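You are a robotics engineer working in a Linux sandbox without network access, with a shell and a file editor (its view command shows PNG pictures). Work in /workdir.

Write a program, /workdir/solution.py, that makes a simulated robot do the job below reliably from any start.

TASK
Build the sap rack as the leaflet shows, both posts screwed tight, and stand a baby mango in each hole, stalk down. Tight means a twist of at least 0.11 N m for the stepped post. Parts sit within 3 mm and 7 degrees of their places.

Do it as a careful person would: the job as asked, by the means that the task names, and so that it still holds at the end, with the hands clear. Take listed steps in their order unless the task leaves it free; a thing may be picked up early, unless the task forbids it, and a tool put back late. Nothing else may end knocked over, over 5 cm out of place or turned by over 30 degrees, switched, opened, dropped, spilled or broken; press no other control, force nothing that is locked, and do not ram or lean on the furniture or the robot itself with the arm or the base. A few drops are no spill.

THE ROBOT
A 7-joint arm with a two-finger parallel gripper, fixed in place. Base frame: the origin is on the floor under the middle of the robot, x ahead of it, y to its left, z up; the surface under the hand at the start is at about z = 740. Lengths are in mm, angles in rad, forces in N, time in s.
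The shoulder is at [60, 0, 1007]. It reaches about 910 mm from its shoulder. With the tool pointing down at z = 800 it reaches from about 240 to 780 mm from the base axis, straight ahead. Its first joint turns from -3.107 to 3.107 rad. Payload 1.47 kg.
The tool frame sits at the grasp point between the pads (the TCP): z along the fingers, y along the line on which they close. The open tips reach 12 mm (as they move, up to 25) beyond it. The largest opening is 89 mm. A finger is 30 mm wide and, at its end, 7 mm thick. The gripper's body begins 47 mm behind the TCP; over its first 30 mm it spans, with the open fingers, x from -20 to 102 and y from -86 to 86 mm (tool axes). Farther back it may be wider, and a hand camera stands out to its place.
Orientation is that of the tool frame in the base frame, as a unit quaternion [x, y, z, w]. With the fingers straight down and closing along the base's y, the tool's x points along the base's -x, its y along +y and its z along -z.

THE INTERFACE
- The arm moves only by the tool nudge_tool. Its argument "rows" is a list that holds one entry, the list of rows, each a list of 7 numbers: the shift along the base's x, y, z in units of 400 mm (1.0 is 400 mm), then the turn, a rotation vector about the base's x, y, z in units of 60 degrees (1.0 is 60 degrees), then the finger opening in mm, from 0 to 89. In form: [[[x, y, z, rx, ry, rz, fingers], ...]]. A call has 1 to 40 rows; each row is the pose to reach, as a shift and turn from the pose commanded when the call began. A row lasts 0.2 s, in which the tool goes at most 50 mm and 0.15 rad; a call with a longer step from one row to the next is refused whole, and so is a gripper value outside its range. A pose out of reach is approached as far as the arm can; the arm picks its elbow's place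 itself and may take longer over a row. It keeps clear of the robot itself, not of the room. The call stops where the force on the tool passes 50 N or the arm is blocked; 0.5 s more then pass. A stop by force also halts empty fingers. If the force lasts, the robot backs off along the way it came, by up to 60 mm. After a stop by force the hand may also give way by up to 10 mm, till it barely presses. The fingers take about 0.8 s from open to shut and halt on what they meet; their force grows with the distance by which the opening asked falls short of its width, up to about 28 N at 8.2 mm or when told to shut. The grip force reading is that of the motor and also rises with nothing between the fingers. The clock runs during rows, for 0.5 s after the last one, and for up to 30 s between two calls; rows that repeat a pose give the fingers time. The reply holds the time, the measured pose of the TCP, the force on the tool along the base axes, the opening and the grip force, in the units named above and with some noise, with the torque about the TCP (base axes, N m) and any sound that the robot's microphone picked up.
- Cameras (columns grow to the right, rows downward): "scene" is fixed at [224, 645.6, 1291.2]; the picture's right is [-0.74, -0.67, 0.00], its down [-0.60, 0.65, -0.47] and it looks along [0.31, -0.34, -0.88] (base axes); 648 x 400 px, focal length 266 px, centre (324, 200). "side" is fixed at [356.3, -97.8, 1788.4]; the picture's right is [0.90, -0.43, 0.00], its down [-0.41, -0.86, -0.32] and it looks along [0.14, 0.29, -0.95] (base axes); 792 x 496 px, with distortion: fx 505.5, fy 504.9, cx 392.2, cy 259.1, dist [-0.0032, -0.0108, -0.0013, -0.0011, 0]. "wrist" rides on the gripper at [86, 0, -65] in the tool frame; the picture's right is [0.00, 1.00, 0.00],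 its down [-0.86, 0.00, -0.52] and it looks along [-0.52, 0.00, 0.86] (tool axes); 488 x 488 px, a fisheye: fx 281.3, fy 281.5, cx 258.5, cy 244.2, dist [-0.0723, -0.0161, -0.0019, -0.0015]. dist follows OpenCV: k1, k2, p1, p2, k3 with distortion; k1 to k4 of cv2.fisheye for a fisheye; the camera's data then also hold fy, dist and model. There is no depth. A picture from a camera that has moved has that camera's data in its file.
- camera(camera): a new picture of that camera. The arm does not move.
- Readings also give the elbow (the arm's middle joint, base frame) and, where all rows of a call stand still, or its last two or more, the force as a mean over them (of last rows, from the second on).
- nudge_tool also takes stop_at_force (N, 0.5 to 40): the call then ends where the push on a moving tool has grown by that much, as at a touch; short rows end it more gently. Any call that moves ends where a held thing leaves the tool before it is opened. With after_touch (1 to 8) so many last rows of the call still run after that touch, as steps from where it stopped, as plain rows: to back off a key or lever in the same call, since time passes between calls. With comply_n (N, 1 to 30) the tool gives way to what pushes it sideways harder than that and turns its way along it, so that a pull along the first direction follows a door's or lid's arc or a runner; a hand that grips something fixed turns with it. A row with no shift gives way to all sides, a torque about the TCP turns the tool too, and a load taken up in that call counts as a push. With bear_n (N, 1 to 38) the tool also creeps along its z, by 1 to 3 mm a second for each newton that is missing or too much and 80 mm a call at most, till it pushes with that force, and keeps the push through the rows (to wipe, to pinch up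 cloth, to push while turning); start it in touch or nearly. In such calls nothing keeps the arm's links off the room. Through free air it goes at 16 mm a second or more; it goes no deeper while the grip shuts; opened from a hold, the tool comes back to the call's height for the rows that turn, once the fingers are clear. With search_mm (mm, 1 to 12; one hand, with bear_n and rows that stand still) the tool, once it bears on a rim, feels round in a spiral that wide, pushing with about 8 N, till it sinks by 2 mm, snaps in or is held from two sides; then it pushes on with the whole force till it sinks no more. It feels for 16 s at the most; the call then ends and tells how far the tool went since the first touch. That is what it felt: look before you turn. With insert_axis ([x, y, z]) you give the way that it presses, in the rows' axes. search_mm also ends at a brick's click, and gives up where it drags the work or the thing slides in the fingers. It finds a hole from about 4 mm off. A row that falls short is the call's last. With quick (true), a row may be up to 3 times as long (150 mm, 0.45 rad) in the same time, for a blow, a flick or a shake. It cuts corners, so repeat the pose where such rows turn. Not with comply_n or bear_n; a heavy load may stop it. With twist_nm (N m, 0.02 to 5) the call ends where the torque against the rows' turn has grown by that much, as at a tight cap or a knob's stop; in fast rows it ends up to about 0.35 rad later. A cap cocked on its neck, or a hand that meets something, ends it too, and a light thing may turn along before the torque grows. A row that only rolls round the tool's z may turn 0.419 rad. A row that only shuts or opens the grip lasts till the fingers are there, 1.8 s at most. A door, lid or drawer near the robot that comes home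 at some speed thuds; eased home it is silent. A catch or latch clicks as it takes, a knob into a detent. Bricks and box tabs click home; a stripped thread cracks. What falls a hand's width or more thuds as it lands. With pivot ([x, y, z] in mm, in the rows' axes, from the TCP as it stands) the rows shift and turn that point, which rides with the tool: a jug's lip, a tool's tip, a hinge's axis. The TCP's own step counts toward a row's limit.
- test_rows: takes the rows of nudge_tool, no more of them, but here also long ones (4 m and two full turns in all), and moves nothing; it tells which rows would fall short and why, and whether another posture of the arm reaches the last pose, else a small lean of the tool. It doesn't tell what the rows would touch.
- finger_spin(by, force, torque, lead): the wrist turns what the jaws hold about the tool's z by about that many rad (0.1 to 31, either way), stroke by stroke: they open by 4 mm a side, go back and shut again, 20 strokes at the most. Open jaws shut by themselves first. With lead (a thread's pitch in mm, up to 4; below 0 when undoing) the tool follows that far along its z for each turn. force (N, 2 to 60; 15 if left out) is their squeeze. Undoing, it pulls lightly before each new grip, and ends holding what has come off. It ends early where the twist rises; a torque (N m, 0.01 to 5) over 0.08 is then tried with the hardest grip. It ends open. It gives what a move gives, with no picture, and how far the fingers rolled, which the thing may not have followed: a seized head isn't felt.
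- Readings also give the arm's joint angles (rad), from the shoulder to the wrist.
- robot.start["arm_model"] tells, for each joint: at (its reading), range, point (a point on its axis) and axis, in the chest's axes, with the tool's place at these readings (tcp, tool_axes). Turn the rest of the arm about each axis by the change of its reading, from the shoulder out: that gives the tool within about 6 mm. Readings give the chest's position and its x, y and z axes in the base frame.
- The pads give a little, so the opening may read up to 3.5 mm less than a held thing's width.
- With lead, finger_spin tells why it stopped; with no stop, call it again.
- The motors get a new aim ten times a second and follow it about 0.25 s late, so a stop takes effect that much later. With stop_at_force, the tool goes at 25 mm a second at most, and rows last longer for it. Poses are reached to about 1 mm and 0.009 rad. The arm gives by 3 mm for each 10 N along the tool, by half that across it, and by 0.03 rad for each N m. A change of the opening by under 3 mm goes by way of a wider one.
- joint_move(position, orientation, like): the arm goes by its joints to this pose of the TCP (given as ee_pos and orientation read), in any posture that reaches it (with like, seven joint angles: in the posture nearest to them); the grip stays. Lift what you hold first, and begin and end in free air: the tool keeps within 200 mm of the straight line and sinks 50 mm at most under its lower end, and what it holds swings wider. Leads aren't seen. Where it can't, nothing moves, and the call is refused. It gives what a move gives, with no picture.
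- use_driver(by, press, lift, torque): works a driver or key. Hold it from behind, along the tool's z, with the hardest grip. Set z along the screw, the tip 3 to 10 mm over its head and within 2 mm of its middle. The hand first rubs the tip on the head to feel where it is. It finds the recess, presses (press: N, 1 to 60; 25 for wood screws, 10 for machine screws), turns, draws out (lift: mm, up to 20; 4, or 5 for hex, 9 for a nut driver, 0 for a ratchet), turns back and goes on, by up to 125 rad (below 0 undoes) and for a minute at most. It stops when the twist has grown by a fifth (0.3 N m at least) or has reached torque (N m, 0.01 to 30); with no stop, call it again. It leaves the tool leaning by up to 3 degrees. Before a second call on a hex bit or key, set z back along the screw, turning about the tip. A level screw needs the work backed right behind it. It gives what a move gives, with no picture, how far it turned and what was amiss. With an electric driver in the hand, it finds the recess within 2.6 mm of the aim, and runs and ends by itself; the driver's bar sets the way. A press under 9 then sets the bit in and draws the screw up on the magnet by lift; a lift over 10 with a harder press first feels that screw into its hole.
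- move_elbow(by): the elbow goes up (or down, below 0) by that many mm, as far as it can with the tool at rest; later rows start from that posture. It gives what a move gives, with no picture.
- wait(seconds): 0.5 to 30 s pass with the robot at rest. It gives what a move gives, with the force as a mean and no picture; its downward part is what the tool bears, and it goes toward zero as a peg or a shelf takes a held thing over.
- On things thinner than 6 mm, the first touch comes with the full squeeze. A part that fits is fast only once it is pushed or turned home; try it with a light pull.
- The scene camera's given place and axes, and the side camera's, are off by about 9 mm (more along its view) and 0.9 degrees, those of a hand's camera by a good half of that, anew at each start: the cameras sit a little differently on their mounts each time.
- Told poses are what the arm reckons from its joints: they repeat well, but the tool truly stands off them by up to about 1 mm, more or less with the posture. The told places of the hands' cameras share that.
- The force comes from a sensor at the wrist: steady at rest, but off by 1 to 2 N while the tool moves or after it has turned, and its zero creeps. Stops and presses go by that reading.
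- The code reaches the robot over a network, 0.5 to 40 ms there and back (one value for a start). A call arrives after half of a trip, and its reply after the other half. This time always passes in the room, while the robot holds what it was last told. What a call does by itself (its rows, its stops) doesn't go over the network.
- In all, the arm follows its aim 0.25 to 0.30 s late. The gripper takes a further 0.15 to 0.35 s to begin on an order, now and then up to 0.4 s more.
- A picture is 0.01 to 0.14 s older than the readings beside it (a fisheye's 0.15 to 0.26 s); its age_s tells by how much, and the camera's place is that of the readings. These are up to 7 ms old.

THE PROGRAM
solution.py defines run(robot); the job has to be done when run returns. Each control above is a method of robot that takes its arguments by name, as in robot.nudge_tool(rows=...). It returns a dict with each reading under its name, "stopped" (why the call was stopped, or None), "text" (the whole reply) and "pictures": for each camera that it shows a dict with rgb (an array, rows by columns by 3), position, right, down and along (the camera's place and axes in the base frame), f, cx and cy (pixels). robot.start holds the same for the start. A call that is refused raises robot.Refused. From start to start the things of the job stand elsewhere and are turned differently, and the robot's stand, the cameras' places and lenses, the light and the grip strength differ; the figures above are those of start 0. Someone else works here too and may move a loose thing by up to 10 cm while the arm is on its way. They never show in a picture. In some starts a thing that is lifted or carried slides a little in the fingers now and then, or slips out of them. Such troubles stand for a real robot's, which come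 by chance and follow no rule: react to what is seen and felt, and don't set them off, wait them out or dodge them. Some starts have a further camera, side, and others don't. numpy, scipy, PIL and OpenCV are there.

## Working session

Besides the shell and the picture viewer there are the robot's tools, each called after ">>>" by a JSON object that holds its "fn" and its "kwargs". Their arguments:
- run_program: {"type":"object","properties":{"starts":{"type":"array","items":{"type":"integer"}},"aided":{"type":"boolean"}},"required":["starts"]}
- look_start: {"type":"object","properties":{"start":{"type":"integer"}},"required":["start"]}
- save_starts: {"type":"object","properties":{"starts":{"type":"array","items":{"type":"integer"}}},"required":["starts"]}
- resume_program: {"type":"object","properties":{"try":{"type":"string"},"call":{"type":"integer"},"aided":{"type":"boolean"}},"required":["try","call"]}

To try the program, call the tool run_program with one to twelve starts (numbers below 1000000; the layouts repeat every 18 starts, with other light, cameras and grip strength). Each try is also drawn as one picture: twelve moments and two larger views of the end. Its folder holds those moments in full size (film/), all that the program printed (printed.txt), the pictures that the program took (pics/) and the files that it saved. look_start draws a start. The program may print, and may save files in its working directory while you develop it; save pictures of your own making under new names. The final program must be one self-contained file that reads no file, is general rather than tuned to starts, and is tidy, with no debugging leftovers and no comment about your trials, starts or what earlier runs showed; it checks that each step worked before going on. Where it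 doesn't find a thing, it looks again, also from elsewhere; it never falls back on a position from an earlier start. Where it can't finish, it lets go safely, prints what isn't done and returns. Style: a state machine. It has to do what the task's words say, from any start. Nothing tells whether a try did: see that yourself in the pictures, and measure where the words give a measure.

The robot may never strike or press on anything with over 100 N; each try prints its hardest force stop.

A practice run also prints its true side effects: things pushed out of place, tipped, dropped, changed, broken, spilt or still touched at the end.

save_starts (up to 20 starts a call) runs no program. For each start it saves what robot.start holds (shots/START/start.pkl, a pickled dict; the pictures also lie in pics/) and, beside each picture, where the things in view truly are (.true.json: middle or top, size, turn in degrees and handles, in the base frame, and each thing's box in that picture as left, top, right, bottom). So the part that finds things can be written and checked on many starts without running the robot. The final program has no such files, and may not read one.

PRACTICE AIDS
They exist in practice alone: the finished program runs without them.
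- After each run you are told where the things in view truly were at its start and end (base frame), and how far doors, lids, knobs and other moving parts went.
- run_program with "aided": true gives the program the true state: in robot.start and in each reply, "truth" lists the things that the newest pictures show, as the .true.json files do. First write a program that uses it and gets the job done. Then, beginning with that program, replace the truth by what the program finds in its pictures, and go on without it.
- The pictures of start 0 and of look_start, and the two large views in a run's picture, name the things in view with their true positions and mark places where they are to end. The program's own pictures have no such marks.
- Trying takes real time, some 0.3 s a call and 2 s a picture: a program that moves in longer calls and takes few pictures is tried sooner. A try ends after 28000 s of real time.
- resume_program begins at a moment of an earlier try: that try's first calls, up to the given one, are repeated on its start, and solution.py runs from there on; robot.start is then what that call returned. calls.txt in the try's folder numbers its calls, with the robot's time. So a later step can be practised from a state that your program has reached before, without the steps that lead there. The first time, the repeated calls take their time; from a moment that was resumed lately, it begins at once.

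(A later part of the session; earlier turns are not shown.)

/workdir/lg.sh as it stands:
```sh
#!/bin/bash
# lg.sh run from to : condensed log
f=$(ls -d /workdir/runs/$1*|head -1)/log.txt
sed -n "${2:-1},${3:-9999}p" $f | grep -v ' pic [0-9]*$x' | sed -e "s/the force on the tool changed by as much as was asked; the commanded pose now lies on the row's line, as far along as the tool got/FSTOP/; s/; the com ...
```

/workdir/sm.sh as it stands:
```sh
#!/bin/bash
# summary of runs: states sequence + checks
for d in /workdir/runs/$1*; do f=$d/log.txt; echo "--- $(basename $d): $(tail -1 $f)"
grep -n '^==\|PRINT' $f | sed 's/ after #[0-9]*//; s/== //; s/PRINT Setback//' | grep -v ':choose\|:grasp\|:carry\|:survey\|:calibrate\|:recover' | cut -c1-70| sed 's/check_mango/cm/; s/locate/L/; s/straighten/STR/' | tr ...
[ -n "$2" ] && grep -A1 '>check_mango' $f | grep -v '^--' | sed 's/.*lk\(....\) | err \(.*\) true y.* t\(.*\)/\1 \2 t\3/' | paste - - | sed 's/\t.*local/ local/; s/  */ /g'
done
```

>>> {"fn": "run_program", "kwargs": {"starts": [108,235,362,489,619,746,873,1001,1128,1256,1383,1510], "aided": true}}

```text
start 108: the program ran to its end; ended at 1190 s after 729 calls; force stops 0; side effects: none; picture: runs/025_start108/film.png
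truly, at the start (base frame, mm): rest rail middle [428.0, 202.0, 765.0], turned -45.0 degrees; guide rail middle [601.0, 375.0, 765.0], turned -45.0 degrees; baby mango middle [353.0, 604.0, 771.0], turned -37.0 degrees; baby mango middle [233.0, 555.0, 771.0], turned 50.0 degrees; baby mango middle [201.0, 432.0, 771.0], turned 127.0 degrees; baby mango middle [824.0, 121.0, 771.0], turned 140.0 degrees; baby mango middle [686.0, -25.0, 771.0], turned -57.0 degrees; stepped post middle [460.0, 656.0, 791.0], turned 76.0 degrees; stepped post middle [734.0, 109.0, 799.0], turned -45.0 degrees; drip tray middle [509.0, 283.0, 756.0], turned -45.0 degrees; sap rack board middle [509.0, 283.0, 749.0], turned -45.0 degrees
truly, at the end (base frame, mm): rest rail middle [508.0, 282.0, 783.0], turned -45.0 degrees; guide rail middle [508.0, 281.0, 841.0], turned -45.0 degrees; baby mango middle [614.0, 172.0, 821.0], turned -23.0 degrees; baby mango middle [508.0, 280.0, 820.0], turned -47.0 degrees; baby mango middle [560.0, 228.0, 820.0], turned -37.0 degrees; baby mango middle [400.0, 389.0, 820.0], turned -52.0 degrees; baby mango middle [455.0, 335.0, 820.0], turned -84.0 degrees; stepped post middle [361.0, 429.0, 803.0], turned 63.0 degrees; stepped post middle [656.0, 135.0, 803.0], turned -28.0 degrees
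Setback: the baby mango slipped out.
Not done. Still to be put in place: baby mango

start 235: the program ran to its end; ended at 1023 s after 579 calls; force stops 0; side effects: none; picture: runs/025_start235/film.png
truly, at the start (base frame, mm): rest rail middle [428.0, 131.0, 765.0], turned -45.0 degrees; guide rail middle [601.0, 304.0, 765.0], turned -45.0 degrees; baby mango middle [353.0, 534.0, 771.0], turned -37.0 degrees; baby mango middle [233.0, 484.0, 771.0], turned 50.0 degrees; baby mango middle [201.0, 361.0, 771.0], turned 127.0 degrees; baby mango middle [824.0, 50.0, 771.0], turned 140.0 degrees; baby mango middle [686.0, -96.0, 771.0], turned -57.0 degrees; stepped post middle [322.0, 150.0, 799.0], turned -154.0 degrees; stepped post middle [576.0, -95.0, 799.0], turned -177.0 degrees
truly, at the end (base frame, mm): rest rail middle [508.0, 211.0, 783.0], turned -45.0 degrees; guide rail middle [509.0, 213.0, 841.0], turned -45.0 degrees; baby mango middle [353.0, 534.0, 771.0], turned -37.0 degrees; baby mango middle [184.0, 394.0, 771.0], turned 76.0 degrees; baby mango middle [567.0, 163.0, 820.0], turned -113.0 degrees; baby mango middle [256.0, 467.0, 771.0], turned 134.0 degrees; baby mango middle [616.0, 104.0, 820.0], turned -70.0 degrees; stepped post middle [361.0, 359.0, 803.0], turned -137.0 degrees; stepped post middle [656.0, 65.0, 803.0], turned -162.0 degrees; drip tray middle [509.0, 212.0, 756.0], turned -45.0 degrees; sap rack board middle [509.0, 212.0, 749.0], turned -45.0 degrees; folded orange t-shirt middle [237.0, 814.0, 769.0], turned -44.0 degrees; folded orange t-shirt middle [229.0, 814.0, 750.0], turned -46.0 degrees
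Setback: the baby mango slipped out.
Setback: the mango met something on its way into the hole.
Setback: the mango met something on its way into the hole.
Setback: the mango met something on its way into the hole.
Setback: the baby mango cannot be brought to its place.
Setback: a move ended early (stopped in row 16: the force on the tool changed by as much a
Not done. Still to be put in place: baby mango, baby mango, baby mango, baby mango

start 362: the program ran to its end; ended at 827 s after 466 calls; force stops 0; side effects: none; picture: runs/025_start362/film.png
truly, at the start (base frame, mm): rest rail middle [463.0, 166.0, 765.0], turned -45.0 degrees; guide rail middle [636.0, 340.0, 765.0], turned -45.0 degrees; baby mango middle [388.0, 569.0, 771.0], turned -37.0 degrees; baby mango middle [269.0, 519.0, 771.0], turned 50.0 degrees; baby mango middle [237.0, 396.0, 771.0], turned 127.0 degrees; baby mango middle [860.0, 85.0, 771.0], turned 140.0 degrees; baby mango middle [722.0, -60.0, 771.0], turned -57.0 degrees; stepped post middle [166.0, 460.0, 799.0], turned 59.0 degrees; stepped post middle [824.0, -97.0, 799.0], turned 139.0 degrees; drip tray middle [544.0, 248.0, 756.0], turned -45.0 degrees; sap rack board middle [544.0, 248.0, 749.0], turned -45.0 degrees
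truly, at the end (base frame, mm): rest rail middle [543.0, 247.0, 783.0], turned -45.0 degrees; guide rail middle [544.0, 247.0, 841.0], turned -45.0 degrees; baby mango middle [651.0, 139.0, 820.0], turned -21.0 degrees; baby mango middle [269.0, 518.0, 771.0], turned 50.0 degrees; baby mango middle [602.0, 197.0, 820.0], turned -125.0 degrees; baby mango middle [860.0, 85.0, 771.0], turned 140.0 degrees; baby mango middle [718.0, -57.0, 771.0], turned -58.0 degrees; stepped post middle [396.0, 393.0, 803.0], turned 45.0 degrees; stepped post middle [691.0, 100.0, 803.0], turned 157.0 degrees; drip tray middle [544.0, 247.0, 756.0], turned -45.0 degrees; sap rack board middle [544.0, 248.0, 749.0], turned -45.0 degrees
Setback: the stepped post may have been moved.
Setback: the baby mango slipped out.
Setback: the mango met something on its way into the hole.
Setback: the mango met something on its way into the hole.
Setback: the mango met something on its way into the hole.
Setback: the mango met something on its way into the hole.
Not done. Still to be put in place: baby mango, baby mango, baby mango, baby mango

start 489: the program ran to its end; ended at 1056 s after 616 calls; force stops 0; side effects: none; picture: runs/025_start489/film.png
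truly, at the start (base frame, mm): rest rail middle [345.0, -210.0, 765.0], turned -90.0 degrees; guide rail middle [590.0, -210.0, 765.0], turned -90.0 degrees; baby mango middle [577.0, 128.0, 771.0], turned -82.0 degrees; baby mango middle [457.0, 177.0, 771.0], turned 5.0 degrees; baby mango middle [348.0, 113.0, 771.0], turned 82.0 degrees; baby mango middle [681.0, -502.0, 763.0], turned 86.0 degrees; baby mango middle [367.0, -553.0, 771.0], turned -102.0 degrees; stepped post middle [465.0, 99.0, 799.0], turned -110.0 degrees; stepped post middle [529.0, -499.0, 799.0], turned 94.0 degrees; drip tray middle [460.0, -210.0, 756.0], turned -90.0 degrees; sap rack board middle [460.0, -210.0, 749.0], turned -90.0 degrees
truly, at the end (base frame, mm): rest rail middle [460.0, -210.0, 783.0], turned -90.0 degrees; guide rail middle [460.0, -210.0, 841.0], turned -90.0 degrees; baby mango middle [459.0, -363.0, 821.0], turned -103.0 degrees; baby mango middle [459.0, -211.0, 820.0], turned -45.0 degrees; baby mango middle [460.0, -135.0, 820.0], turned 118.0 degrees; baby mango middle [461.0, -286.0, 820.0], turned -96.0 degrees; baby mango middle [461.0, -57.0, 821.0], turned 101.0 degrees; stepped post middle [459.0, -3.0, 803.0], turned -136.0 degrees; stepped post middle [460.0, -419.0, 803.0], turned 95.0 degrees; drip tray middle [459.0, -211.0, 756.0], turned -90.0 degrees; sap rack board middle [460.0, -210.0, 749.0], turned -90.0 degrees; sap rack leaflet middle [779.0, -169.0, 873.0], turned -86.0 degrees
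Setback: a move ended early (stopped in row 17: the force on the tool changed by as much a
Setback: a move ended early (stopped in row 17: the force on the tool changed by as much a
Setback: a move ended early (stopped in row 16: the force on the tool changed by as much a
Setback: a move ended early (stopped in row 17: the force on the tool changed by as much a
Setback: a move ended early (stopped in row 16: the force on the tool changed by as much a
The sap rack is built and filled.

start 619: the program ran to its end; ended at 1060 s after 619 calls; force stops 0; side effects: none; picture: runs/025_start619/film.png
truly, at the start (base frame, mm): rest rail middle [428.0, 202.0, 765.0], turned -45.0 degrees; guide rail middle [601.0, 375.0, 765.0], turned -45.0 degrees; baby mango middle [353.0, 604.0, 771.0], turned -37.0 degrees; baby mango middle [233.0, 555.0, 771.0], turned 50.0 degrees; baby mango middle [201.0, 432.0, 771.0], turned 127.0 degrees; baby mango middle [824.0, 121.0, 771.0], turned 140.0 degrees; baby mango middle [686.0, -25.0, 771.0], turned -57.0 degrees; stepped post middle [279.0, 458.0, 799.0], turned 45.0 degrees; stepped post middle [735.0, 28.0, 799.0], turned 25.0 degrees; drip tray middle [509.0, 283.0, 756.0], turned -45.0 degrees; sap rack board middle [509.0, 283.0, 749.0], turned -45.0 degrees
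truly, at the end (base frame, mm): rest rail middle [508.0, 282.0, 783.0], turned -45.0 degrees; guide rail middle [508.0, 282.0, 841.0], turned -45.0 degrees; baby mango middle [454.0, 337.0, 820.0], turned -77.0 degrees; baby mango middle [509.0, 284.0, 820.0], turned -72.0 degrees; baby mango middle [562.0, 227.0, 820.0], turned -69.0 degrees; baby mango middle [188.0, 472.0, 771.0], turned 74.0 degrees; baby mango middle [615.0, 174.0, 820.0], turned -10.0 degrees; stepped post middle [360.0, 429.0, 803.0], turned 20.0 degrees; stepped post middle [656.0, 136.0, 803.0], turned 41.0 degrees; drip tray middle [508.0, 282.0, 756.0], turned -45.0 degrees; sap rack board middle [509.0, 283.0, 749.0], turned -45.0 degrees; folded orange t-shirt middle [237.0, 885.0, 769.0], turned -44.0 degrees; folded orange t-shirt middle [229.0, 884.0, 750.0], turned -46.0 degrees
Setback: the baby mango slipped out.
Setback: the mango met something on its way into the hole.
Setback: the mango met something on its way into the hole.
Setback: the mango met something on its way into the hole.
Setback: the mango met something on its way into the hole.
Setback: the mango met something on its way into the hole.
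Not done. Still to be put in place: baby mango, baby mango

start 746: the program ran to its end; ended at 1054 s after 623 calls; force stops 0; side effects: none; picture: runs/025_start746/film.png
truly, at the start (base frame, mm): rest rail middle [356.0, -178.0, 765.0], turned -88.0 degrees; guide rail middle [590.0, -160.0, 765.0], turned -90.0 degrees; baby mango middle [674.0, 202.0, 764.0], turned -40.0 degrees; baby mango middle [457.0, 227.0, 771.0], turned 5.0 degrees; baby mango middle [348.0, 163.0, 771.0], turned 82.0 degrees; baby mango middle [568.0, -498.0, 771.0], turned 95.0 degrees; baby mango middle [367.0, -503.0, 771.0], turned -102.0 degrees; stepped post middle [404.0, 378.0, 753.0], turned 174.0 degrees; stepped post middle [540.0, -596.0, 799.0], turned 129.0 degrees; drip tray middle [460.0, -160.0, 756.0], turned -90.0 degrees; sap rack board middle [460.0, -160.0, 749.0], turned -90.0 degrees
truly, at the end (base frame, mm): rest rail middle [460.0, -159.0, 783.0], turned -90.0 degrees; guide rail middle [459.0, -160.0, 841.0], turned -90.0 degrees; baby mango middle [454.0, -81.0, 821.0], turned -43.0 degrees; baby mango middle [456.0, -310.0, 821.0], turned -55.0 degrees; baby mango middle [461.0, -233.0, 820.0], turned -88.0 degrees; baby mango middle [456.0, 199.0, 771.0], turned -1.0 degrees; baby mango middle [454.0, -162.0, 820.0], turned 42.0 degrees; stepped post middle [460.0, 48.0, 803.0], turned -29.0 degrees; stepped post middle [459.0, -368.0, 803.0], turned 98.0 degrees; folded orange t-shirt middle [694.0, 457.0, 769.0], turned -89.0 degrees; folded orange t-shirt middle [688.0, 463.0, 750.0], turned -91.0 degrees; drip tray middle [460.0, -160.0, 756.0], turned -90.0 degrees; sap rack board middle [460.0, -160.0, 749.0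], turned -90.0 degrees
Setback: the fingers missed the baby mango.
Setback: the baby mango slipped out.
Setback: the mango met something on its way into the hole.
Setback: the mango met something on its way into the hole.
Setback: the baby mango slipped out.
Setback: the mango met something on its way into the hole.
Not done. Still to be put in place: baby mango, baby mango, baby mango

start 873: the program ran to its end; ended at 1025 s after 627 calls; force stops 0; side effects: none; picture: runs/025_start873/film.png
truly, at the start (base frame, mm): rest rail middle [227.0, 278.0, 765.0], turned 140.0 degrees; guide rail middle [424.0, 481.0, 765.0], turned -45.0 degrees; baby mango middle [176.0, 710.0, 771.0], turned -37.0 degrees; baby mango middle [57.0, 661.0, 771.0], turned 50.0 degrees; baby mango middle [24.0, 538.0, 771.0], turned 127.0 degrees; baby mango middle [647.0, 227.0, 771.0], turned 140.0 degrees; baby mango middle [510.0, 81.0, 771.0], turned -57.0 degrees; stepped post middle [121.0, 786.0, 799.0], turned 72.0 degrees; stepped post middle [614.0, 163.0, 799.0], turned -88.0 degrees; drip tray middle [332.0, 389.0, 756.0], turned -45.0 degrees; sap rack board middle [332.0, 389.0, 749.0], turned -45.0 degrees
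truly, at the end (base frame, mm): rest rail middle [333.0, 388.0, 783.0], turned -45.0 degrees; guide rail middle [332.0, 389.0, 841.0], turned -45.0 degrees; baby mango middle [440.0, 281.0, 820.0], turned -8.0 degrees; baby mango middle [333.0, 388.0, 820.0], turned 125.0 degrees; baby mango middle [280.0, 441.0, 820.0], turned -89.0 degrees; baby mango middle [386.0, 334.0, 820.0], turned 100.0 degrees; baby mango middle [227.0, 496.0, 821.0], turned -61.0 degrees; stepped post middle [185.0, 536.0, 803.0], turned 28.0 degrees; stepped post middle [480.0, 242.0, 803.0], turned -72.0 degrees; drip tray middle [333.0, 389.0, 756.0], turned -45.0 degrees; sap rack board middle [332.0, 389.0, 749.0], turned -45.0 degrees; sap rack leaflet middle [494.0, 692.0, 873.0], turned -50.0 degrees
Setback: the stepped post may have been moved.
The sap rack is built and filled.

start 1001: the program ran to its end; ended at 946 s after 540 calls; force stops 0; side effects: none; picture: runs/025_start1001/film.png
truly, at the start (base frame, mm): rest rail middle [345.0, -60.0, 765.0], turned -90.0 degrees; guide rail middle [590.0, -60.0, 765.0], turned -90.0 degrees; baby mango middle [666.0, 328.0, 765.0], turned -42.0 degrees; baby mango middle [457.0, 327.0, 771.0], turned 5.0 degrees; baby mango middle [348.0, 263.0, 771.0], turned 82.0 degrees; baby mango middle [667.0, -372.0, 763.0], turned -113.0 degrees; baby mango middle [368.0, -403.0, 771.0], turned -102.0 degrees; stepped post middle [469.0, 261.0, 799.0], turned -152.0 degrees; stepped post middle [403.0, -506.0, 799.0], turned 49.0 degrees; drip tray middle [460.0, -60.0, 756.0], turned -90.0 degrees; sap rack board middle [460.0, -60.0, 749.0], turned -90.0 degrees; sap rack leaflet middle [785.0, -24.0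, 873.0], turned -95.0 degrees
truly, at the end (base frame, mm): rest rail middle [459.0, -61.0, 783.0], turned -90.0 degrees; guide rail middle [459.0, -61.0, 841.0], turned -90.0 degrees; baby mango middle [459.0, 16.0, 820.0], turned 143.0 degrees; baby mango middle [460.0, -61.0, 820.0], turned 123.0 degrees; baby mango middle [459.0, -214.0, 820.0], turned 109.0 degrees; baby mango middle [460.0, 91.0, 821.0], turned 106.0 degrees; baby mango middle [459.0, -138.0, 820.0], turned -52.0 degrees; stepped post middle [458.0, 147.0, 803.0], turned -149.0 degrees; stepped post middle [459.0, -269.0, 803.0], turned 85.0 degrees; drip tray middle [459.0, -61.0, 756.0], turned -90.0 degrees; sap rack board middle [460.0, -60.0, 749.0], turned -90.0 degrees; sap rack leaflet middle [785.0, -24.0, 873.0], turned -95.0 degrees
The sap rack is built and filled.

start 1128: the program ran to its end; ended at 1046 s after 608 calls; force stops 0; side effects: none; picture: runs/025_start1128/film.png
truly, at the start (base frame, mm): rest rail middle [392.0, 308.0, 765.0], turned -45.0 degrees; guide rail middle [566.0, 481.0, 765.0], turned -45.0 degrees; baby mango middle [317.0, 710.0, 771.0], turned -37.0 degrees; baby mango middle [198.0, 661.0, 771.0], turned 50.0 degrees; baby mango middle [166.0, 538.0, 771.0], turned 127.0 degrees; baby mango middle [830.0, 346.0, 763.0], turned -141.0 degrees; baby mango middle [651.0, 81.0, 771.0], turned -57.0 degrees; stepped post middle [97.0, 617.0, 799.0], turned 119.0 degrees; stepped post middle [709.0, 207.0, 799.0], turned -162.0 degrees
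truly, at the end (base frame, mm): rest rail middle [473.0, 388.0, 783.0], turned -45.0 degrees; guide rail middle [473.0, 390.0, 841.0], turned -45.0 degrees; baby mango middle [531.0, 341.0, 820.0], turned -105.0 degrees; baby mango middle [364.0, 496.0, 820.0], turned -52.0 degrees; baby mango middle [418.0, 441.0, 821.0], turned -44.0 degrees; baby mango middle [154.0, 576.0, 771.0], turned 16.0 degrees; baby mango middle [473.0, 390.0, 820.0], turned -42.0 degrees; stepped post middle [326.0, 535.0, 803.0], turned 106.0 degrees; stepped post middle [621.0, 242.0, 803.0], turned -137.0 degrees; drip tray middle [473.0, 389.0, 756.0], turned -45.0 degrees; sap rack board middle [474.0, 389.0, 749.0], turned -45.0 degrees; folded orange t-shirt middle [202.0, 991.0, 769.0], turned -44.0 degrees; folded orange t-shirt middle [194.0, 990.0, 750.0], turned -46.0 degrees
Setback: the baby mango slipped out.
Setback: the mango met something on its way into the hole.
Setback: the mango met something on its way into the hole.
Setback: the mango met something on its way into the hole.
Setback: the mango met something on its way into the hole.
Setback: the mango met something on its way into the hole.
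Not done. Still to be put in place: baby mango, baby mango

start 1256: the program ran to its end; ended at 1011 s after 593 calls; force stops 0; side effects: none; picture: runs/025_start1256/film.png
truly, at the start (base frame, mm): rest rail middle [397.0, 182.0, 762.0], turned 142.0 degrees; guide rail middle [566.0, 410.0, 765.0], turned -45.0 degrees; baby mango middle [317.0, 640.0, 771.0], turned -37.0 degrees; baby mango middle [198.0, 590.0, 771.0], turned 50.0 degrees; baby mango middle [166.0, 467.0, 771.0], turned 127.0 degrees; baby mango middle [789.0, 156.0, 771.0], turned 140.0 degrees; baby mango middle [651.0, 11.0, 771.0], turned -57.0 degrees; stepped post middle [93.0, 687.0, 753.0], turned -166.0 degrees; stepped post middle [565.0, -26.0, 799.0], turned 40.0 degrees; drip tray middle [474.0, 318.0, 756.0], turned -45.0 degrees; sap rack board middle [474.0, 318.0, 749.0], turned -45.0 degrees
truly, at the end (base frame, mm): rest rail middle [474.0, 317.0, 783.0], turned 135.0 degrees; guide rail middle [474.0, 318.0, 841.0], turned -45.0 degrees; baby mango middle [583.0, 210.0, 821.0], turned -50.0 degrees; baby mango middle [419.0, 371.0, 820.0], turned -41.0 degrees; baby mango middle [473.0, 316.0, 820.0], turned -39.0 degrees; baby mango middle [367.0, 426.0, 820.0], turned -82.0 degrees; baby mango middle [528.0, 262.0, 820.0], turned 3.0 degrees; stepped post middle [327.0, 465.0, 803.0], turned -24.0 degrees; stepped post middle [621.0, 171.0, 803.0], turned 58.0 degrees; drip tray middle [474.0, 318.0, 756.0], turned -45.0 degrees; sap rack board middle [474.0, 318.0, 749.0], turned -45.0 degrees; sap rack leaflet middle [718.0, 548.0, 873.0], turned -44.0 degrees
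The sap rack is built and filled.

start 1383: the program ran to its end; ended at 972 s after 572 calls; force stops 0; side effects: none; picture: runs/025_start1383/film.png
truly, at the start (base frame, mm): rest rail middle [345.0, -60.0, 765.0], turned -90.0 degrees; guide rail middle [590.0, -60.0, 765.0], turned -90.0 degrees; baby mango middle [577.0, 278.0, 771.0], turned -82.0 degrees; baby mango middle [457.0, 327.0, 771.0], turned 5.0 degrees; baby mango middle [348.0, 263.0, 771.0], turned 82.0 degrees; baby mango middle [568.0, -398.0, 771.0], turned 95.0 degrees; baby mango middle [368.0, -403.0, 771.0], turned -102.0 degrees; stepped post middle [286.0, 151.0, 799.0], turned 5.0 degrees; stepped post middle [482.0, -479.0, 799.0], turned -50.0 degrees
truly, at the end (base frame, mm): rest rail middle [460.0, -60.0, 783.0], turned -90.0 degrees; guide rail middle [460.0, -61.0, 841.0], turned -90.0 degrees; baby mango middle [461.0, -61.0, 820.0], turned 85.0 degrees; baby mango middle [461.0, 92.0, 821.0], turned 113.0 degrees; baby mango middle [460.0, -211.0, 820.0], turned 154.0 degrees; baby mango middle [461.0, -137.0, 820.0], turned -91.0 degrees; baby mango middle [460.0, 17.0, 820.0], turned 121.0 degrees; stepped post middle [460.0, 147.0, 803.0], turned -22.0 degrees; stepped post middle [459.0, -269.0, 803.0], turned -17.0 degrees
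Setback: the baby mango slipped out.
Not done. Still to be put in place: baby mango

start 1510: the program ran to its end; ended at 1046 s after 611 calls; force stops 0; side effects: none; picture: runs/025_start1510/film.png
truly, at the start (base frame, mm): rest rail middle [357.0, 202.0, 765.0], turned -45.0 degrees; guide rail middle [530.0, 375.0, 765.0], turned -45.0 degrees; baby mango middle [282.0, 604.0, 771.0], turned -37.0 degrees; baby mango middle [163.0, 555.0, 771.0], turned 50.0 degrees; baby mango middle [130.0, 432.0, 771.0], turned 127.0 degrees; baby mango middle [754.0, 121.0, 771.0], turned 140.0 degrees; baby mango middle [616.0, -25.0, 771.0], turned -57.0 degrees; stepped post middle [351.0, 708.0, 753.0], turned 127.0 degrees; stepped post middle [784.0, 283.0, 791.0], turned 100.0 degrees; drip tray middle [438.0, 283.0, 756.0], turned -45.0 degrees; sap rack board middle [438.0, 283.0, 749.0], turned -45.0 degrees
truly, at the end (base frame, mm): rest rail middle [438.0, 282.0, 783.0], turned -45.0 degrees; guide rail middle [438.0, 283.0, 841.0], turned -45.0 degrees; baby mango middle [492.0, 229.0, 820.0], turned -30.0 degrees; baby mango middle [437.0, 281.0, 820.0], turned 7.0 degrees; baby mango middle [329.0, 391.0, 820.0], turned -60.0 degrees; baby mango middle [547.0, 176.0, 821.0], turned -54.0 degrees; baby mango middle [383.0, 337.0, 820.0], turned 91.0 degrees; stepped post middle [585.0, 136.0, 803.0], turned 98.0 degrees; stepped post middle [290.0, 430.0, 803.0], turned 57.0 degrees; drip tray middle [437.0, 283.0, 756.0], turned -45.0 degrees; sap rack board middle [438.0, 283.0, 749.0], turned -45.0 degrees; sap rack leaflet middle [588.0, 591.0, 873.0], turned -46.0 degrees
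Setback: the stepped post may have been moved.
The sap rack is built and filled.
```

```bash
cd /workdir && for d in runs/025_*; do echo "-- $d"; grep -n -B12 'slipped out' $d/log.txt | grep '==\|top\|slipped' | tr '\n' ' '; echo; done; grep -h -A22 '   top' runs/025_start873/log.txt | cut -c1-150 | head -50
```

```text
-- runs/025_start1001

-- runs/025_start108
709-  #590 nudge_ t1022 [547.3 238.3 920.3] F[0.  0.3 0. ] g59.5/0.0 {'stop_at_force': 5}   711-  #593 nudge_ t1027 [551.1 234.6 875.6] F[-0.1  0.   0. ] g59.5/0.1 {'stop_at_force': 5}   714-== straighten after #595 715-  #596 nudge_ t1034 [551.3 235.5 881.3] F[ 0.   0.1 -0.2] g48.8/0.1  stopped in row 5: the held thing left the tool; the commanded pose is now the measured one  716-  #597 nudge_ t1034 [551.2 235.5 881.5] F[-0.2 -0.1  0.6] g35.2/0.0  stopped in row 1: the held thing left the tool; the commanded pose is now the measured one  718:PRINT Setback: the baby mango slipped out. 
-- runs/025_start1128
443-  #367 nudge_ t705 [531.  354.6 919.7] F[-0.3  0.3 -0.4] g59.5/0.1 {'stop_at_force': 5}   445-  #370 nudge_ t710 [533.9 352.7 873.3] F[0.  0.2 0. ] g59.5/0.0 {'stop_at_force': 5}   448-== straighten after #372 449-  #373 nudge_ t714 [534.  352.9 878.2] F[0.2 0.2 0.1] g37.8/0.4  stopped in row 4: the held thing left the tool; the commanded pose is now the measured one  452:PRINT Setback: the baby mango slipped out. 
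-- runs/025_start1256

-- runs/025_start1383
299-  #245 nudge_ t519 [ 463.5 -208.4  922.2] F[-0.1  0.1  0.3] g59.2/0.2 {'stop_at_force': 5}   301-  #248 nudge_ t524 [ 463.1 -209.7  875.8] F[-0.1 -0.2  0. ] g59.2/0.1 {'stop_at_force': 5}   304-== straighten after #250 305-  #251 nudge_ t529 [ 463.6 -209.8  880.9] F[-0.6  0.4  1.1] g34.0/0.1  stopped in row 4: the held thing left the tool; the commanded pose is now the measured one  308:PRINT Setback: the baby mango slipped out. 
-- runs/025_start1510

-- runs/025_start235
291-  #238 nudge_ t514 [570.8 175.5 920.7] F[0.  0.4 0.2] g60.0/0.0 {'stop_at_force': 5}   293-  #241 nudge_ t519 [572.1 174.5 874.5] F[-0.3 -0.5  0. ] g60.0/0.1 {'stop_at_force': 5}   296-== straighten after #243 297-  #244 nudge_ t524 [572.6 174.9 879.8] F[0.1 0.  1.1] g35.6/0.2  stopped in row 5: the held thing left the tool; the commanded pose is now the measured one  300:PRINT Setback: the baby mango slipped out. 
-- runs/025_start362
349-  #284 nudge_ t564 [591.7 196.6 922.7] F[-0.2  0.3  0.4] g59.5/0.2 {'stop_at_force': 5}   351-  #287 nudge_ t569 [593.9 193.9 876.7] F[ 0.  -0.4  0. ] g59.5/0.0 {'stop_at_force': 5}   354-== straighten after #289 355-  #290 nudge_ t574 [594.8 194.3 882.3] F[ 0.3 -0.4  0.6] g33.5/0.3  stopped in row 5: the held thing left the tool; the commanded pose is now the measured one  358:PRINT Setback: the baby mango slipped out. 
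-- runs/025_start489

-- runs/025_start619
479-  #398 nudge_ t746 [454.2 329.3 923.3] F[0.2 0.1 0.2] g60.1/0.0 {'stop_at_force': 5}   481-  #401 nudge_ t751 [452.7 329.9 875.3] F[0.  0.1 0. ] g60.1/0.0 {'stop_at_force': 5}   484-== straighten after #403 485-  #404 nudge_ t756 [453.4 330.3 881. ] F[0.1 0.4 0. ] g50.3/0.0  stopped in row 5: the held thing left the tool; the commanded pose is now the measured one  488:PRINT Setback: the baby mango slipped out. 
-- runs/025_start746
510-  #425 nudge_ t774 [ 437.5 -169.1  922.7] F[-0.2 -0.3  0.2] g60.0/0.1 {'stop_at_force': 5}   512-  #428 nudge_ t778 [ 441.2 -170.2  875.9] F[-0.2  0.1  0.2] g60.0/0.0 {'stop_at_force': 5}   515-== straighten after #430 516-  #431 nudge_ t783 [ 441.4 -170.3  880.3] F[ 0.2 -0.1  0.3] g30.9/0.2  stopped in row 5: the held thing left the tool; the commanded pose is now the measured one  519:PRINT Setback: the baby mango slipped out. 619-== carry after #498 629-== stand after #504 630-  #505 nudge_ t888 [ 475.8 -155.4  918.2] F[ 0.5  0.3 -0.1] g48.9/2.3 {'stop_at_force': 4} stopped in row 11: the force on the tool changed by as much as was asked; the commanded pose now lies on the row's line, as far along as the tool got  631:PRINT Setback: the baby mango slipped out. 
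-- runs/025_start873

   top [ 2.3  0.  34. ]
   >check_mango  mango [445.3 280.2 819.3] y-176.5 e-85.8 lk0.88 | err [ 0.3  0.2 -1.7] true y-179 t88
   >rack p tray [332.  388.5 754.9] y-44.9 e-0.0 lk0.91 | err [-1.  -0.5 -1.1] true y-45 t0 local [156.6   3.3  72.4] [4.2 0.3]
== grasp after #505
  #506 nudge_ t874 [463.4 281.1 956.5] F[0.4 0.5 0.4] g60.0/0.0   
  #507 joint_ t875 [448.7 278.8 960.5] F[0.2 0.2 0.4] g60.0/0.0 dq0.08 J[ 0.5  0.1  0.1  1.9  0.   1.2 -0. ]   
  #509 pic 99
  #510 nudge_ t878 [448.3 279.9 922.6] F[-0.1 -0.2  0.3] g60.0/0.0 {'stop_at_force': 5}  
  #512 pic 100
  #513 nudge_ t883 [447.1 281.1 875.4] F[ 0.1  0.1 -0.4] g60.0/0.0 {'stop_at_force': 5}  
  #514 nudge_ t885 [447.  281.3 875.3] F[-0.3  0.3 -0.4] g37.7/12.1   
   >grasp  mango [445.1 280.3 819.5] y176.3 e-85.7 lk0.94 | err [ 0.1  0.3 -0.5] true y-178 t88
== straighten after #515
  #516 nudge_ t888 [447.  280.9 882.1] F[ 0.1 -0.1 -2. ] g37.7/11.4   
  #517 nudge_ t890 [437.3 283.4 882.4] F[ 0.  -0.2 -1.8] g37.7/11.9   
  #518 nudge_ t891 [436.  282.7 880.6] F[-0.3  0.2 -2.4] g37.7/12.1   
  #519 nudge_ t893 [436.7 283.  876.8] F[ 1.3  0.  -0.8] g37.7/11.4 {'stop_at_force': 1.2} stopped in row 7: the force on the tool changed by as much 
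  #520 nudge_ t895 [436.7 283.  876.8] F[ 0.5 -0.1  0. ] g47.3/0.1   
  #521 nudge_ t897 [436.4 282.6 937.5] F[0.5 0.1 0.7] g47.3/0.0   
   >straighten  mango [440.6 280.5 821.1] y-35.6 e-87.9 lk0.94 | err [-0.4  0.5  1.1] true y-5 t91
== check_mango after #521
  #522 nudge_ t898 [436.4 282.6 937.4] F[0.5 0.  0.7] g88.7/0.0   
  #523 joint_ t900 [427.7 273.  958.6] F[ 0.4 -0.2  0.1] g88.7/0.1 dq0.09 J[ 0.5 -0.   0.1  2.1  0.   1.1  0.1]   
--
   top [ 2.3  0.  34. ]
   >check_mango  mango [223.2 494.9 820.2] y-23.1 e-81.9 lk0.94 | err [-0.8 -0.1 -0.8] true y-24 t93
   >rack p tray [331.9 388.5 754.9] y-45.0 e0.0 lk0.89 | err [-1.1 -0.5 -1.1] true y-45 t0 local [-152.1   -1.5   73.3] [-7.4  3.2]
== grasp after #556
  #557 nudge_ t935 [235.  475.7 957.8] F[ 0.4 -0.3  0.2] g59.7/0.0   
  #558 joint_ t937 [215.2 504.2 961.1] F[ 0.3 -0.3  0.3] g59.7/0.1 dq0.03 J[ 1.3  0.2  0.   1.8 -0.2  1.2  1.4]   
  #560 pic 111
  #561 nudge_ t940 [214.3 501.7 921.3] F[0.  0.  0.4] g59.7/0.1 {'stop_at_force': 5}  
  #563 pic 112
  #564 nudge_ t945 [214.2 499.9 875.5] F[-0.4  0.6 -0.1] g59.7/0.1 {'stop_at_force': 5}  
  #565 nudge_ t947 [214.9 499.8 875.5] F[-0.2  0.8 -0.4] g36.0/11.4   
   >grasp  mango [223.4 495.  820.3] y-24.6 e-81.8 lk0.94 | err [-0.6 -0.  -0.7] true y-28 t92
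== straighten after #566
  #567 nudge_ t950 [214.2 500.  882.2] F[ 0.   0.3 -2.3] g36.0/10.9   
  #568 nudge_ t952 [222.7 498.8 882.6] F[-0.4  0.5 -1.9] g36.0/11.3   
  #569 nudge_ t953 [222.5 497.5 881.2] F[ 0.3  0.4 -2. ] g36.0/10.6   
  #570 nudge_ t955 [222.1 497.7 876.2] F[-0.1  0.1 -1.5] g36.0/10.9 {'stop_at_force': 1.2} stopped in row 9: the force on the tool changed by as much 
  #571 nudge_ t957 [222.2 498.7 876.2] F[-0.2 -0.  -0.5] g46.1/0.1   
  #572 nudge_ t959 [221.7 497.  936.5] F[-0.2  0.3 -0.4] g46.1/0.0   
   >straighten  mango [224.8 494.6 820.3] y-47.6 e-87.8 lk0.94 | err [-2.2 -0.4 -0.7] true y-63 t89
== check_mango after #572
  #573 nudge_ t960 [221.7 497.  936.4] F[-0.1  0.3 -0.4] g88.7/0.0   
  #574 joint_ t961 [209.9 494.  958.4] F[-0.3  0.  -0.4] g88.7/0.1 dq0.08 J[ 1.2  0.2  0.1  1.9 -0.   1.1  1.3]   
--
   top [ 2.3  0.  34. ]
   >check_mango  mango [275.8 441.3 819.6] y-32.9 e-82.1 lk0.94 | err [-1.2 -0.7 -0.4] true y-33 t94
```

```bash
cd /workdir && ./sm.sh 025_start489 1; ./sm.sh 025_start873 1;  ./sm.sh 025_start1001 1; ./sm.sh 025_start1256 1; ./sm.sh 025_start1510 1
```

```text
--- 025_start489: END 616 calls 131 pics 5 setbacks cpu 95
29:map_out 45:L 74:screw 82:tighten 89:check 98:L 127:screw 136:tighten 142:check 151:L 180:slip_on 186:check 195:L 225:slip_on 231:check 240:L 273:stand 279:cm 288:L 304:: a move ended early (stopped in row 17: the force on the tool cha 308:L 341:stand 347:cm 356:L 393:stand 399:cm 408:L 424:: a move ended early (stopped in row 17: the force on the tool cha 428:L 444:: a move ended early (stopped in row 16: the force on the tool cha 448:L 480:set_down 486:L 519:stand 525:cm 543:STR 551:cm 560:L 576:: a move ended early (stopped in row 17: the force on the tool cha 580:L 596:: a move ended early (stopped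 in row 16: the force on the tool cha 600:L 630:stand 636:cm 654:STR 662:cm 671:inspect 672:cm 681:inspect 682:cm 691:inspect 692:cm 701:inspect 702:cm 720:STR 728:cm 737:inspect 738:cm 747:inspect 749:PRINT The sap rack is built and filled. 
0.90 [0.1 1. 0.2] t92 local [-76.5 1.1 72.9] [ 3.7 -4. ]
0.84 [-0.1 0.2 -0.2] t86 local [-152. -1.9 73.3] [-3.3 -4.9]
0.86 [ 1. 0.8 -0.2] t92 local [ 0.6 -0.6 72.4] [-2.4 3.6]
0.79 [ 0.5 0.6 -0.6] t83 local [73.8 3.9 71.7] [4.3 7.9]
0.75 [ 0.5 0.8 -0.2] t88 local [75.6 0.7 72.1] [-0.1 4.8]
0.84 [ 1.1 1.4 -0.5] t83 local [153.1 4.1 72.8] [6.6 1.8]
0.84 [ 1.6 0.5 -0.3] t90 local [152.8 -0.3 73.1] [1.5 3.1]
0.81 [0.7 1.4 0.3] t87 local [75. 1. 72.7] [0.6 4.9]
0.87 [ 0.7 1. -0. ] t92 local [ 0.4 -0.8 72.4] [-2.7 3.1]
0.88 [ 0.1 1.6 -0.5] t91 local [-76.1 -0. 72.4] [ 3.7 -5.2]
0.90 [ 0.3 1. -0.2] t83 local [-150.6 -4.7 73.5] [-6.7 -8.3]
0.78 [ 0.3 1. -0.6] t91 local [-153.4 1.5 72.9] [ 1.2 -3.2]
0.87 [ 0.7 0.9 -0.4] t91 local [-75.5 0.8 72.4] [ 3. -4.9]
--- 025_start873: END 627 calls 124 pics 1 setbacks cpu 90
31:map_out 47:L 80:screw 89:tighten 96:check 105:L 118:: the stepped post may have been moved. 122:L 157:set_down 163:L 193:screw 206:tighten 212:check 221:L 258:slip_on 264:check 273:L 303:slip_on 309:check 318:L 352:stand 358:cm 368:L 399:stand 405:cm 414:L 450:stand 456:cm 465:L 496:stand 502:cm 511:L 548:set_down 554:L 589:stand 595:cm 613:STR 621:cm 630:inspect 631:cm 640:inspect 641:cm 650:inspect 651:cm 660:inspect 661:cm 679:STR 687:cm 697:inspect 698:cm 718:STR 726:cm 735:inspect 736:cm 745:inspect 746:cm 755:inspect 757:PRINT The sap rack is built and filled. 
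0.88 [-0.3 -0.6 -0.8] t93 local [-152. -0.9 73.8] [-6. 3.2]
0.86 [-0.3 -0.1 -0.9] t93 local [-76.4 -1.5 72.5] [-4.3 2.6]
0.85 [-0. 0.1 -0.6] t91 local [ 0.6 1.1 72.6] [ 3.5 -4.4]
0.89 [-1.1 0.1 -0.5] t90 local [76.1 -0. 72.4] [ 2. -5.3]
0.88 [ 0.3 0.2 -1.7] t88 local [156.6 3.3 72.4] [4.2 0.3]
0.84 [-0.6 0.1 -0.7] t91 local [153.2 -0.3 72.4] [-4.6 0.7]
0.89 [ 0.2 -0.2 -0.1] t89 local [76.4 0.2 72.9] [ 1.2 -5.4]
0.86 [-0. -0.3 -0.4] t91 local [ 0.7 0.8 72.8] [ 3. -5.7]
0.78 [-0.9 0.2 -0.2] t94 local [-77.3 -1.5 72.8] [-5.3 4.5]
0.94 [-0.8 -0.1 -0.8] t93 local [-152.1 -1.5 73.3] [-7.4 3.2]
0.83 [-1.2 0. -0.8] t89 local [-150.4 0.7 73.6] [-1.2 2.5]
0.94 [-1.2 -0.7 -0.4] t94 local [-77. -2.1 72.7] [-6.6 4.3]
0.78 [-0.6 -0.1 -0.6] t89 local [-74.1 0.1 72.6] [0.9 2.5]
0.81 [ 0.3 0.5 -0.1] t91 local [ 0.9 1. 72.9] [ 3.2 -4.9]
0.90 [-0.5 -0.7 -0.4] t89 local [-150.1 1.1 73.6] [-1.5 3.4]
--- 025_start1001: END 540 calls 110 pics 0 setbacks cpu 78
31:map_out 47:L 76:screw 85:tighten 92:check 101:L 130:screw 138:tighten 144:check 153:L 182:slip_on 189:check 198:L 228:slip_on 234:check 243:L 273:stand 279:cm 297:STR 305:cm 314:L 346:stand 352:cm 371:STR 379:cm 388:L 419:stand 425:cm 434:L 465:stand 471:cm 489:STR 497:cm 515:STR 523:cm 532:L 567:stand 573:cm 591:STR 599:cm 608:inspect 609:cm 618:inspect 619:cm 628:inspect 629:cm 638:inspect 639:cm 648:inspect 650:PRINT The sap rack is built and filled. 
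0.79 [ 1.7 -0.1 -2. ] t96 local [148.9 1.9 72.9] [ 6.1 -0.6]
0.75 [ 1.3 0.3 -2. ] t90 local [151.5 -0.4 72.3] [ 1.5 -3.3]
0.89 [ 1.3 0.1 -1. ] t94 local [76.9 -2.2 72.7] [-4.8 2.7]
0.78 [ 0.8 0.7 -1. ] t91 local [77.3 -0.5 72.8] [-1.9 2.5]
0.88 [ 0.3 0.5 -1.3] t92 local [-0.3 0.1 72.6] [ 3.7 -3.2]
0.90 [ 1.4 0.5 -1.5] t91 local [-78.3 -0.8 73.6] [ 1.4 -0.3]
0.83 [ 1.2 0.4 -1.9] t87 local [-76.2 -2.6 72.1] [-1.9 -6. ]
0.78 [ 1.4 1. -2.2] t92 local [-77.6 -0.4 72. ] [ 2.3 -2.7]
0.89 [ 1. 0.9 -1.5] t88 local [-152.4 -3.2 73.6] [-2.2 -3.9]
0.82 [-0.5 0.6 -2.2] t91 local [-152.1 -0.4 72.9] [ 1.6 -4.7]
0.83 [ 0.7 0.6 -2.1] t92 local [-77.2 -0.3 72. ] [ 3.2 -3.1]
0.78 [ 0.5 -0.2 -1.4] t91 local [ 0.4 0.3 72.8] [ 3. -5.2]
0.74 [ 0.9 0.6 -1.2] t91 local [76.5 -0.7 72.9] [-2.3 2.3]
0.78 [ 2. -0.4 -1.7] t89 local [153. 0.1 72.4] [ 2.6 -5.3]
--- 025_start1256: END 593 calls 120 pics 0 setbacks cpu 82
29:map_out 45:L 77:screw 90:tighten 97:check 106:L 137:set_down 143:L 173:set_down 179:L 208:screw 216:tighten 222:check 231:L 260:slip_on 266:check 275:L 305:slip_on 311:check 320:L 354:stand 360:cm 379:STR 387:cm 405:STR 413:cm 422:L 454:stand 460:cm 470:L 500:stand 506:cm 516:L 546:stand 552:cm 571:STR 579:cm 588:L 621:set_down 627:L 657:stand 663:cm 672:inspect 673:cm 682:inspect 683:cm 692:inspect 693:cm 702:inspect 703:cm 712:inspect 714:PRINT The sap rack is built and filled. 
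0.89 [-0. 0.3 -1.3] t94 local [-0.9 -2.2 72.5] [-5.1 4.3]
0.88 [ 0.1 0. -2.2] t90 local [ 2.2 -0.9 71.6] [0.7 1.2]
0.86 [ 0.2 0. -1.5] t92 local [ 1.4 -1.6 71.4] [-1.9 1.2]
0.88 [-0.4 -0.4 -0.5] t92 local [78.2 -0.7 72.6] [-2.8 -0. ]
0.85 [ 0.4 0.8 -1.3] t93 local [-76. -1.5 71.7] [-4.5 2.4]
0.83 [-0.2 0.7 -0.9] t86 local [154.4 2.3 73.2] [2.1 3.4]
0.86 [ 0.7 -0.3 -0.4] t90 local [153.2 -0.1 73.7] [-2.6 3.3]
0.84 [ 0.5 -0. -2. ] t88 local [-151.7 0.9 71. ] [-0.2 5.8]
0.80 [-0.2 0. -0.3] t93 local [-76.5 -1.6 72.6] [-5.2 4.2]
0.85 [ 1. 0.2 -1. ] t92 local [ 1.4 -1.5 71.8] [-3.2 1.9]
0.85 [-0. 0.8 -0.3] t92 local [77.5 -1.1 72.6] [-3.2 0.8]
0.79 [ 0.7 0.7 -1.1] t89 local [153.5 1.2 73. ] [-3.1 2.3]
--- 025_start1510: END 611 calls 123 pics 1 setbacks cpu 92
31:map_out 47:L 60:: the stepped post may have been moved. 64:L 94:set_down 100:L 133:screw 146:tighten 153:check 162:L 195:set_down 201:L 231:set_down 237:L 266:screw 279:tighten 286:check 295:L 324:slip_on 330:check 339:L 369:slip_on 375:check 384:L 418:stand 424:cm 434:L 466:stand 472:cm 490:STR 498:cm 507:L 538:stand 544:cm 553:L 583:stand 589:cm 607:STR 615:cm 624:L 654:stand 660:cm 679:STR 687:cm 696:inspect 697:cm 706:inspect 707:cm 716:inspect 717:cm 726:inspect 727:cm 736:inspect 738:PRINT The sap rack is built and filled. 
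0.85 [-0.2 -0.4 -1.3] t91 local [-152.1 -1. 72.3] [-2. 4.8]
0.78 [ 0.1 0.3 -2.1] t95 local [-75.9 2.6 72.4] [ 5.8 -0.7]
0.86 [ 0.7 0.8 -0.8] t89 local [-77.2 0. 73.4] [ 1.5 -3.2]
0.84 [ 0.4 -0.1 -1.9] t93 local [ 0.8 -1.9 72. ] [-4.8 -1.1]
0.80 [ 0.1 -0.8 -1.4] t95 local [76.8 -3.4 72.3] [-6.9 -3.1]
0.82 [-0.3 -0.4 -1.3] t90 local [76.9 0.1 72.3] [-2.9 1.3]
0.90 [ 0.2 -0.2 -1.4] t77 local [150.8 6.2 72.5] [ 2.3 13.3]
0.80 [ 0.9 0.2 -1.7] t88 local [153.2 1.5 72.8] [-2.8 2.7]
0.79 [ 0.9 -0.5 -0.6] t89 local [77.5 -0.1 72.8] [-3.4 1.6]
0.82 [ 0.5 0.3 -0.9] t93 local [ 1.1 -1.8 72.7] [-4.8 -0.1]
0.84 [ 0.5 -0.5 -1.1] t89 local [-76.2 -0.9 72.4] [ 0.4 -4.7]
0.87 [ 0.5 -0.4 -0.8] t91 local [-152.8 -0.2 73. ] [-3.5 6.4]
```

```bash
cd /workdir && W=170 ./lg.sh 025_start489 288 306; echo; W=170 ./lg.sh 025_start489 416 426; echo; for r in 362 873 1510; do grep -B9 -A6 'may have been' runs/025_start$r/log.txt | grep '>\|plan' | cut -c1-170; done; grep -B14 'fingers missed' runs/025_start746/log.txt | cut -c1-170
```

```text
== locate after #234
 #235 nudge_ t501 [ 471.5 -112.7 956.6] F[-0.1 -0.3 -0. ] g88.8/0.1 
 #236 joint_ t503 [569.4 118.2 893.2] F[-0.1 0. 0.2] g88.8/0.1 dq0.01 J[ 0.2 0.3 0. 1.9 -0. 1. -0.8] 
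 #238 pic 51
 #239 joint_ t506 [557.7 141.1 892.5] F[-1.3 -0.7 0.6] g88.8/0.0 dq0.08 J[ 0.2 0.1 0.1 2.2 -0.4 0.7 -2. ] 
 #241 pic 52
 >locate mango [576.8 129. 771.3] y-82.2 e5.6 lk1.00 | err [-0.2 1. 0.3] true y-82 t6
 plan cost 6.4 slant 58 roll -0 cam False pull None
== grasp after #241
 #242 nudge_ t510 [557.6 140.6 892.1] F[-1.4 -1. 0.4] g70.0/0.2 
 #243 joint_ t512 [575.2 139.2 862.8] F[-0.4 -0.3 0.1] g70.0/0.1 dq0.01 J[ 0.5 0.5 -0. 1.7 -0.6 1.2 -0.9] 
 #245 pic 53
 #246 nudge_ t516 [575.1 139.4 822.9] F[ 0. -0.1 0. ] g70.0/0.0 sf5 
 #248 pic 54
 #249 nudge_ t521 [575.4 140.2 779.8] F[-0.4 0.1 0.2] g70.0/0.1 sf5 stopped in row 17: FSTOP 
 >grasp mango [576.6 129. 770.4] y-81.8 e6.4 lk0.92 | err [-0.4 1. -0.6] true y-82 t6
PRINT Setback: a move ended early (stopped in row 17: FSTOP).
== recover after #249
 #250 nudge_ t523 [575.3 139.4 862.7] F[-0.2 -0.4 -0.1] g70.0/0.1 

== grasp after #342
 #343 nudge_ t664 [595.9 140.4 891.8] F[ 2.1 1.3 -1.1] g70.0/0.0 
 #344 joint_ t665 [575.9 139.4 862.3] F[ 1.4 0.7 -1. ] g70.0/0.1 dq0.01 J[ 0.5 0.5 0.1 1.7 -0.7 1.3 -0.9] 
 #346 pic 74
 #347 nudge_ t669 [575. 139.1 822.4] F[0.2 0.1 0.4] g70.0/0.0 sf5 
 #349 pic 75
 #350 nudge_ t674 [576.1 139.8 780. ] F[-0.2 -0.4 0.7] g70.0/0.0 sf5 stopped in row 17: FSTOP 
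 >grasp mango [576.6 128.8 769.8] y-81.7 e6.7 lk0.96 | err [-0.4 0.8 -1.2] true y-82 t6
PRINT Setback: a move ended early (stopped in row 17: FSTOP).
== recover after #350
 #351 nudge_ t676 [575.8 139.2 862.3] F[ 0.1 0. -0.1] g70.0/0.1 

   >locate d post [823.9 -96.9 797.3] y152.2 e89.9 lk0.93 | err [-0.1  0.1 -1.7] true y139 t0
   plan cost 12.4 slant 60 roll -0 cam False pull None
   >grasp d post [823.9 -96.9 797.7] y-77.4 e89.9 lk0.16 | err [-0.1  0.1 -1.3] true y139 t0
   >locate d post [120.1 785.5 797.9] y-154.6 e89.9 lk0.84 | err [-0.9 -0.5 -1.1] true y72 t0
   plan cost 12.9 slant 45 roll 0 cam False pull None
   >grasp d post [120.1 785.5 797.8] y-151.4 e89.8 lk0.37 | err [-0.9 -0.5 -1.2] true y72 t0
   >locate d post [783.3 281.8 791.7] y35.8 e89.7 lk0.79 | err [-0.7 -1.2  0.7] true y100 t0
   plan cost 12.6 slant 25 roll 0 cam False pull None
   >grasp d post [783.5 281.9 791.8] y32.4 e89.5 lk0.31 | err [-0.5 -1.1  0.8] true y100 t0
   top [ 2.5 -0.  38. ]
   >check_mango  mango [ 452.7 -160.9  819.2] y32.7 e-77.0 lk0.91 | err [-0.3  0.1 -0.8] true y35 t77
   >rack p tray [ 459.2 -159.7  754.6] y-90.0 e0.0 lk0.93 | err [-0.8  0.3 -1.4] true y-90 t0 local [ 1.2 -6.5 72.5] [-10.9  -7. ]
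== grasp after #399
  #400 nudge_ t740 [ 471.1 -137.7  956.4] F[ 0.1 -0.1  0.2] g59.7/0.1   
  #401 joint_ t741 [ 436.2 -166.2  962.7] F[ 0.5 -0.4  0.4] g59.7/0.0 dq0.03 J[-0.5 -0.3 -0.   2.4  0.2  0.9 -1.6]   
  #403 pic 83
  #404 nudge_ t745 [ 438.3 -168.4  923.7] F[-0.3  0.   0. ] g59.7/0.1 {'stop_at_force': 5}  
  #406 pic 84
  #407 nudge_ t750 [ 442.  -171.4  878. ] F[-0.1  0.   0. ] g59.7/0.0 {'stop_at_force': 5}  
  #408 nudge_ t753 [ 441.9 -171.3  878.6] F[-0.3  0.3  0.6] g33.3/2.8  stopped in row 3: the held thing left the tool; the commanded pose is now the measured one 
  #410 nudge_ t755 [ 441.8 -171.4  878.5] F[-0.1  0.4  0.3] g31.2/8.3   
  #412 nudge_ t758 [ 441.8 -171.4  878.5] F[0.2 0.3 0.1] g60.0/0.1   
   >grasp  mango [ 452.5 -160.4  819.1] y34.2 e-76.5 lk0.89 | err [-0.5  0.6 -0.9] true y33 t76
PRINT Setback: the fingers missed the baby mango.
```

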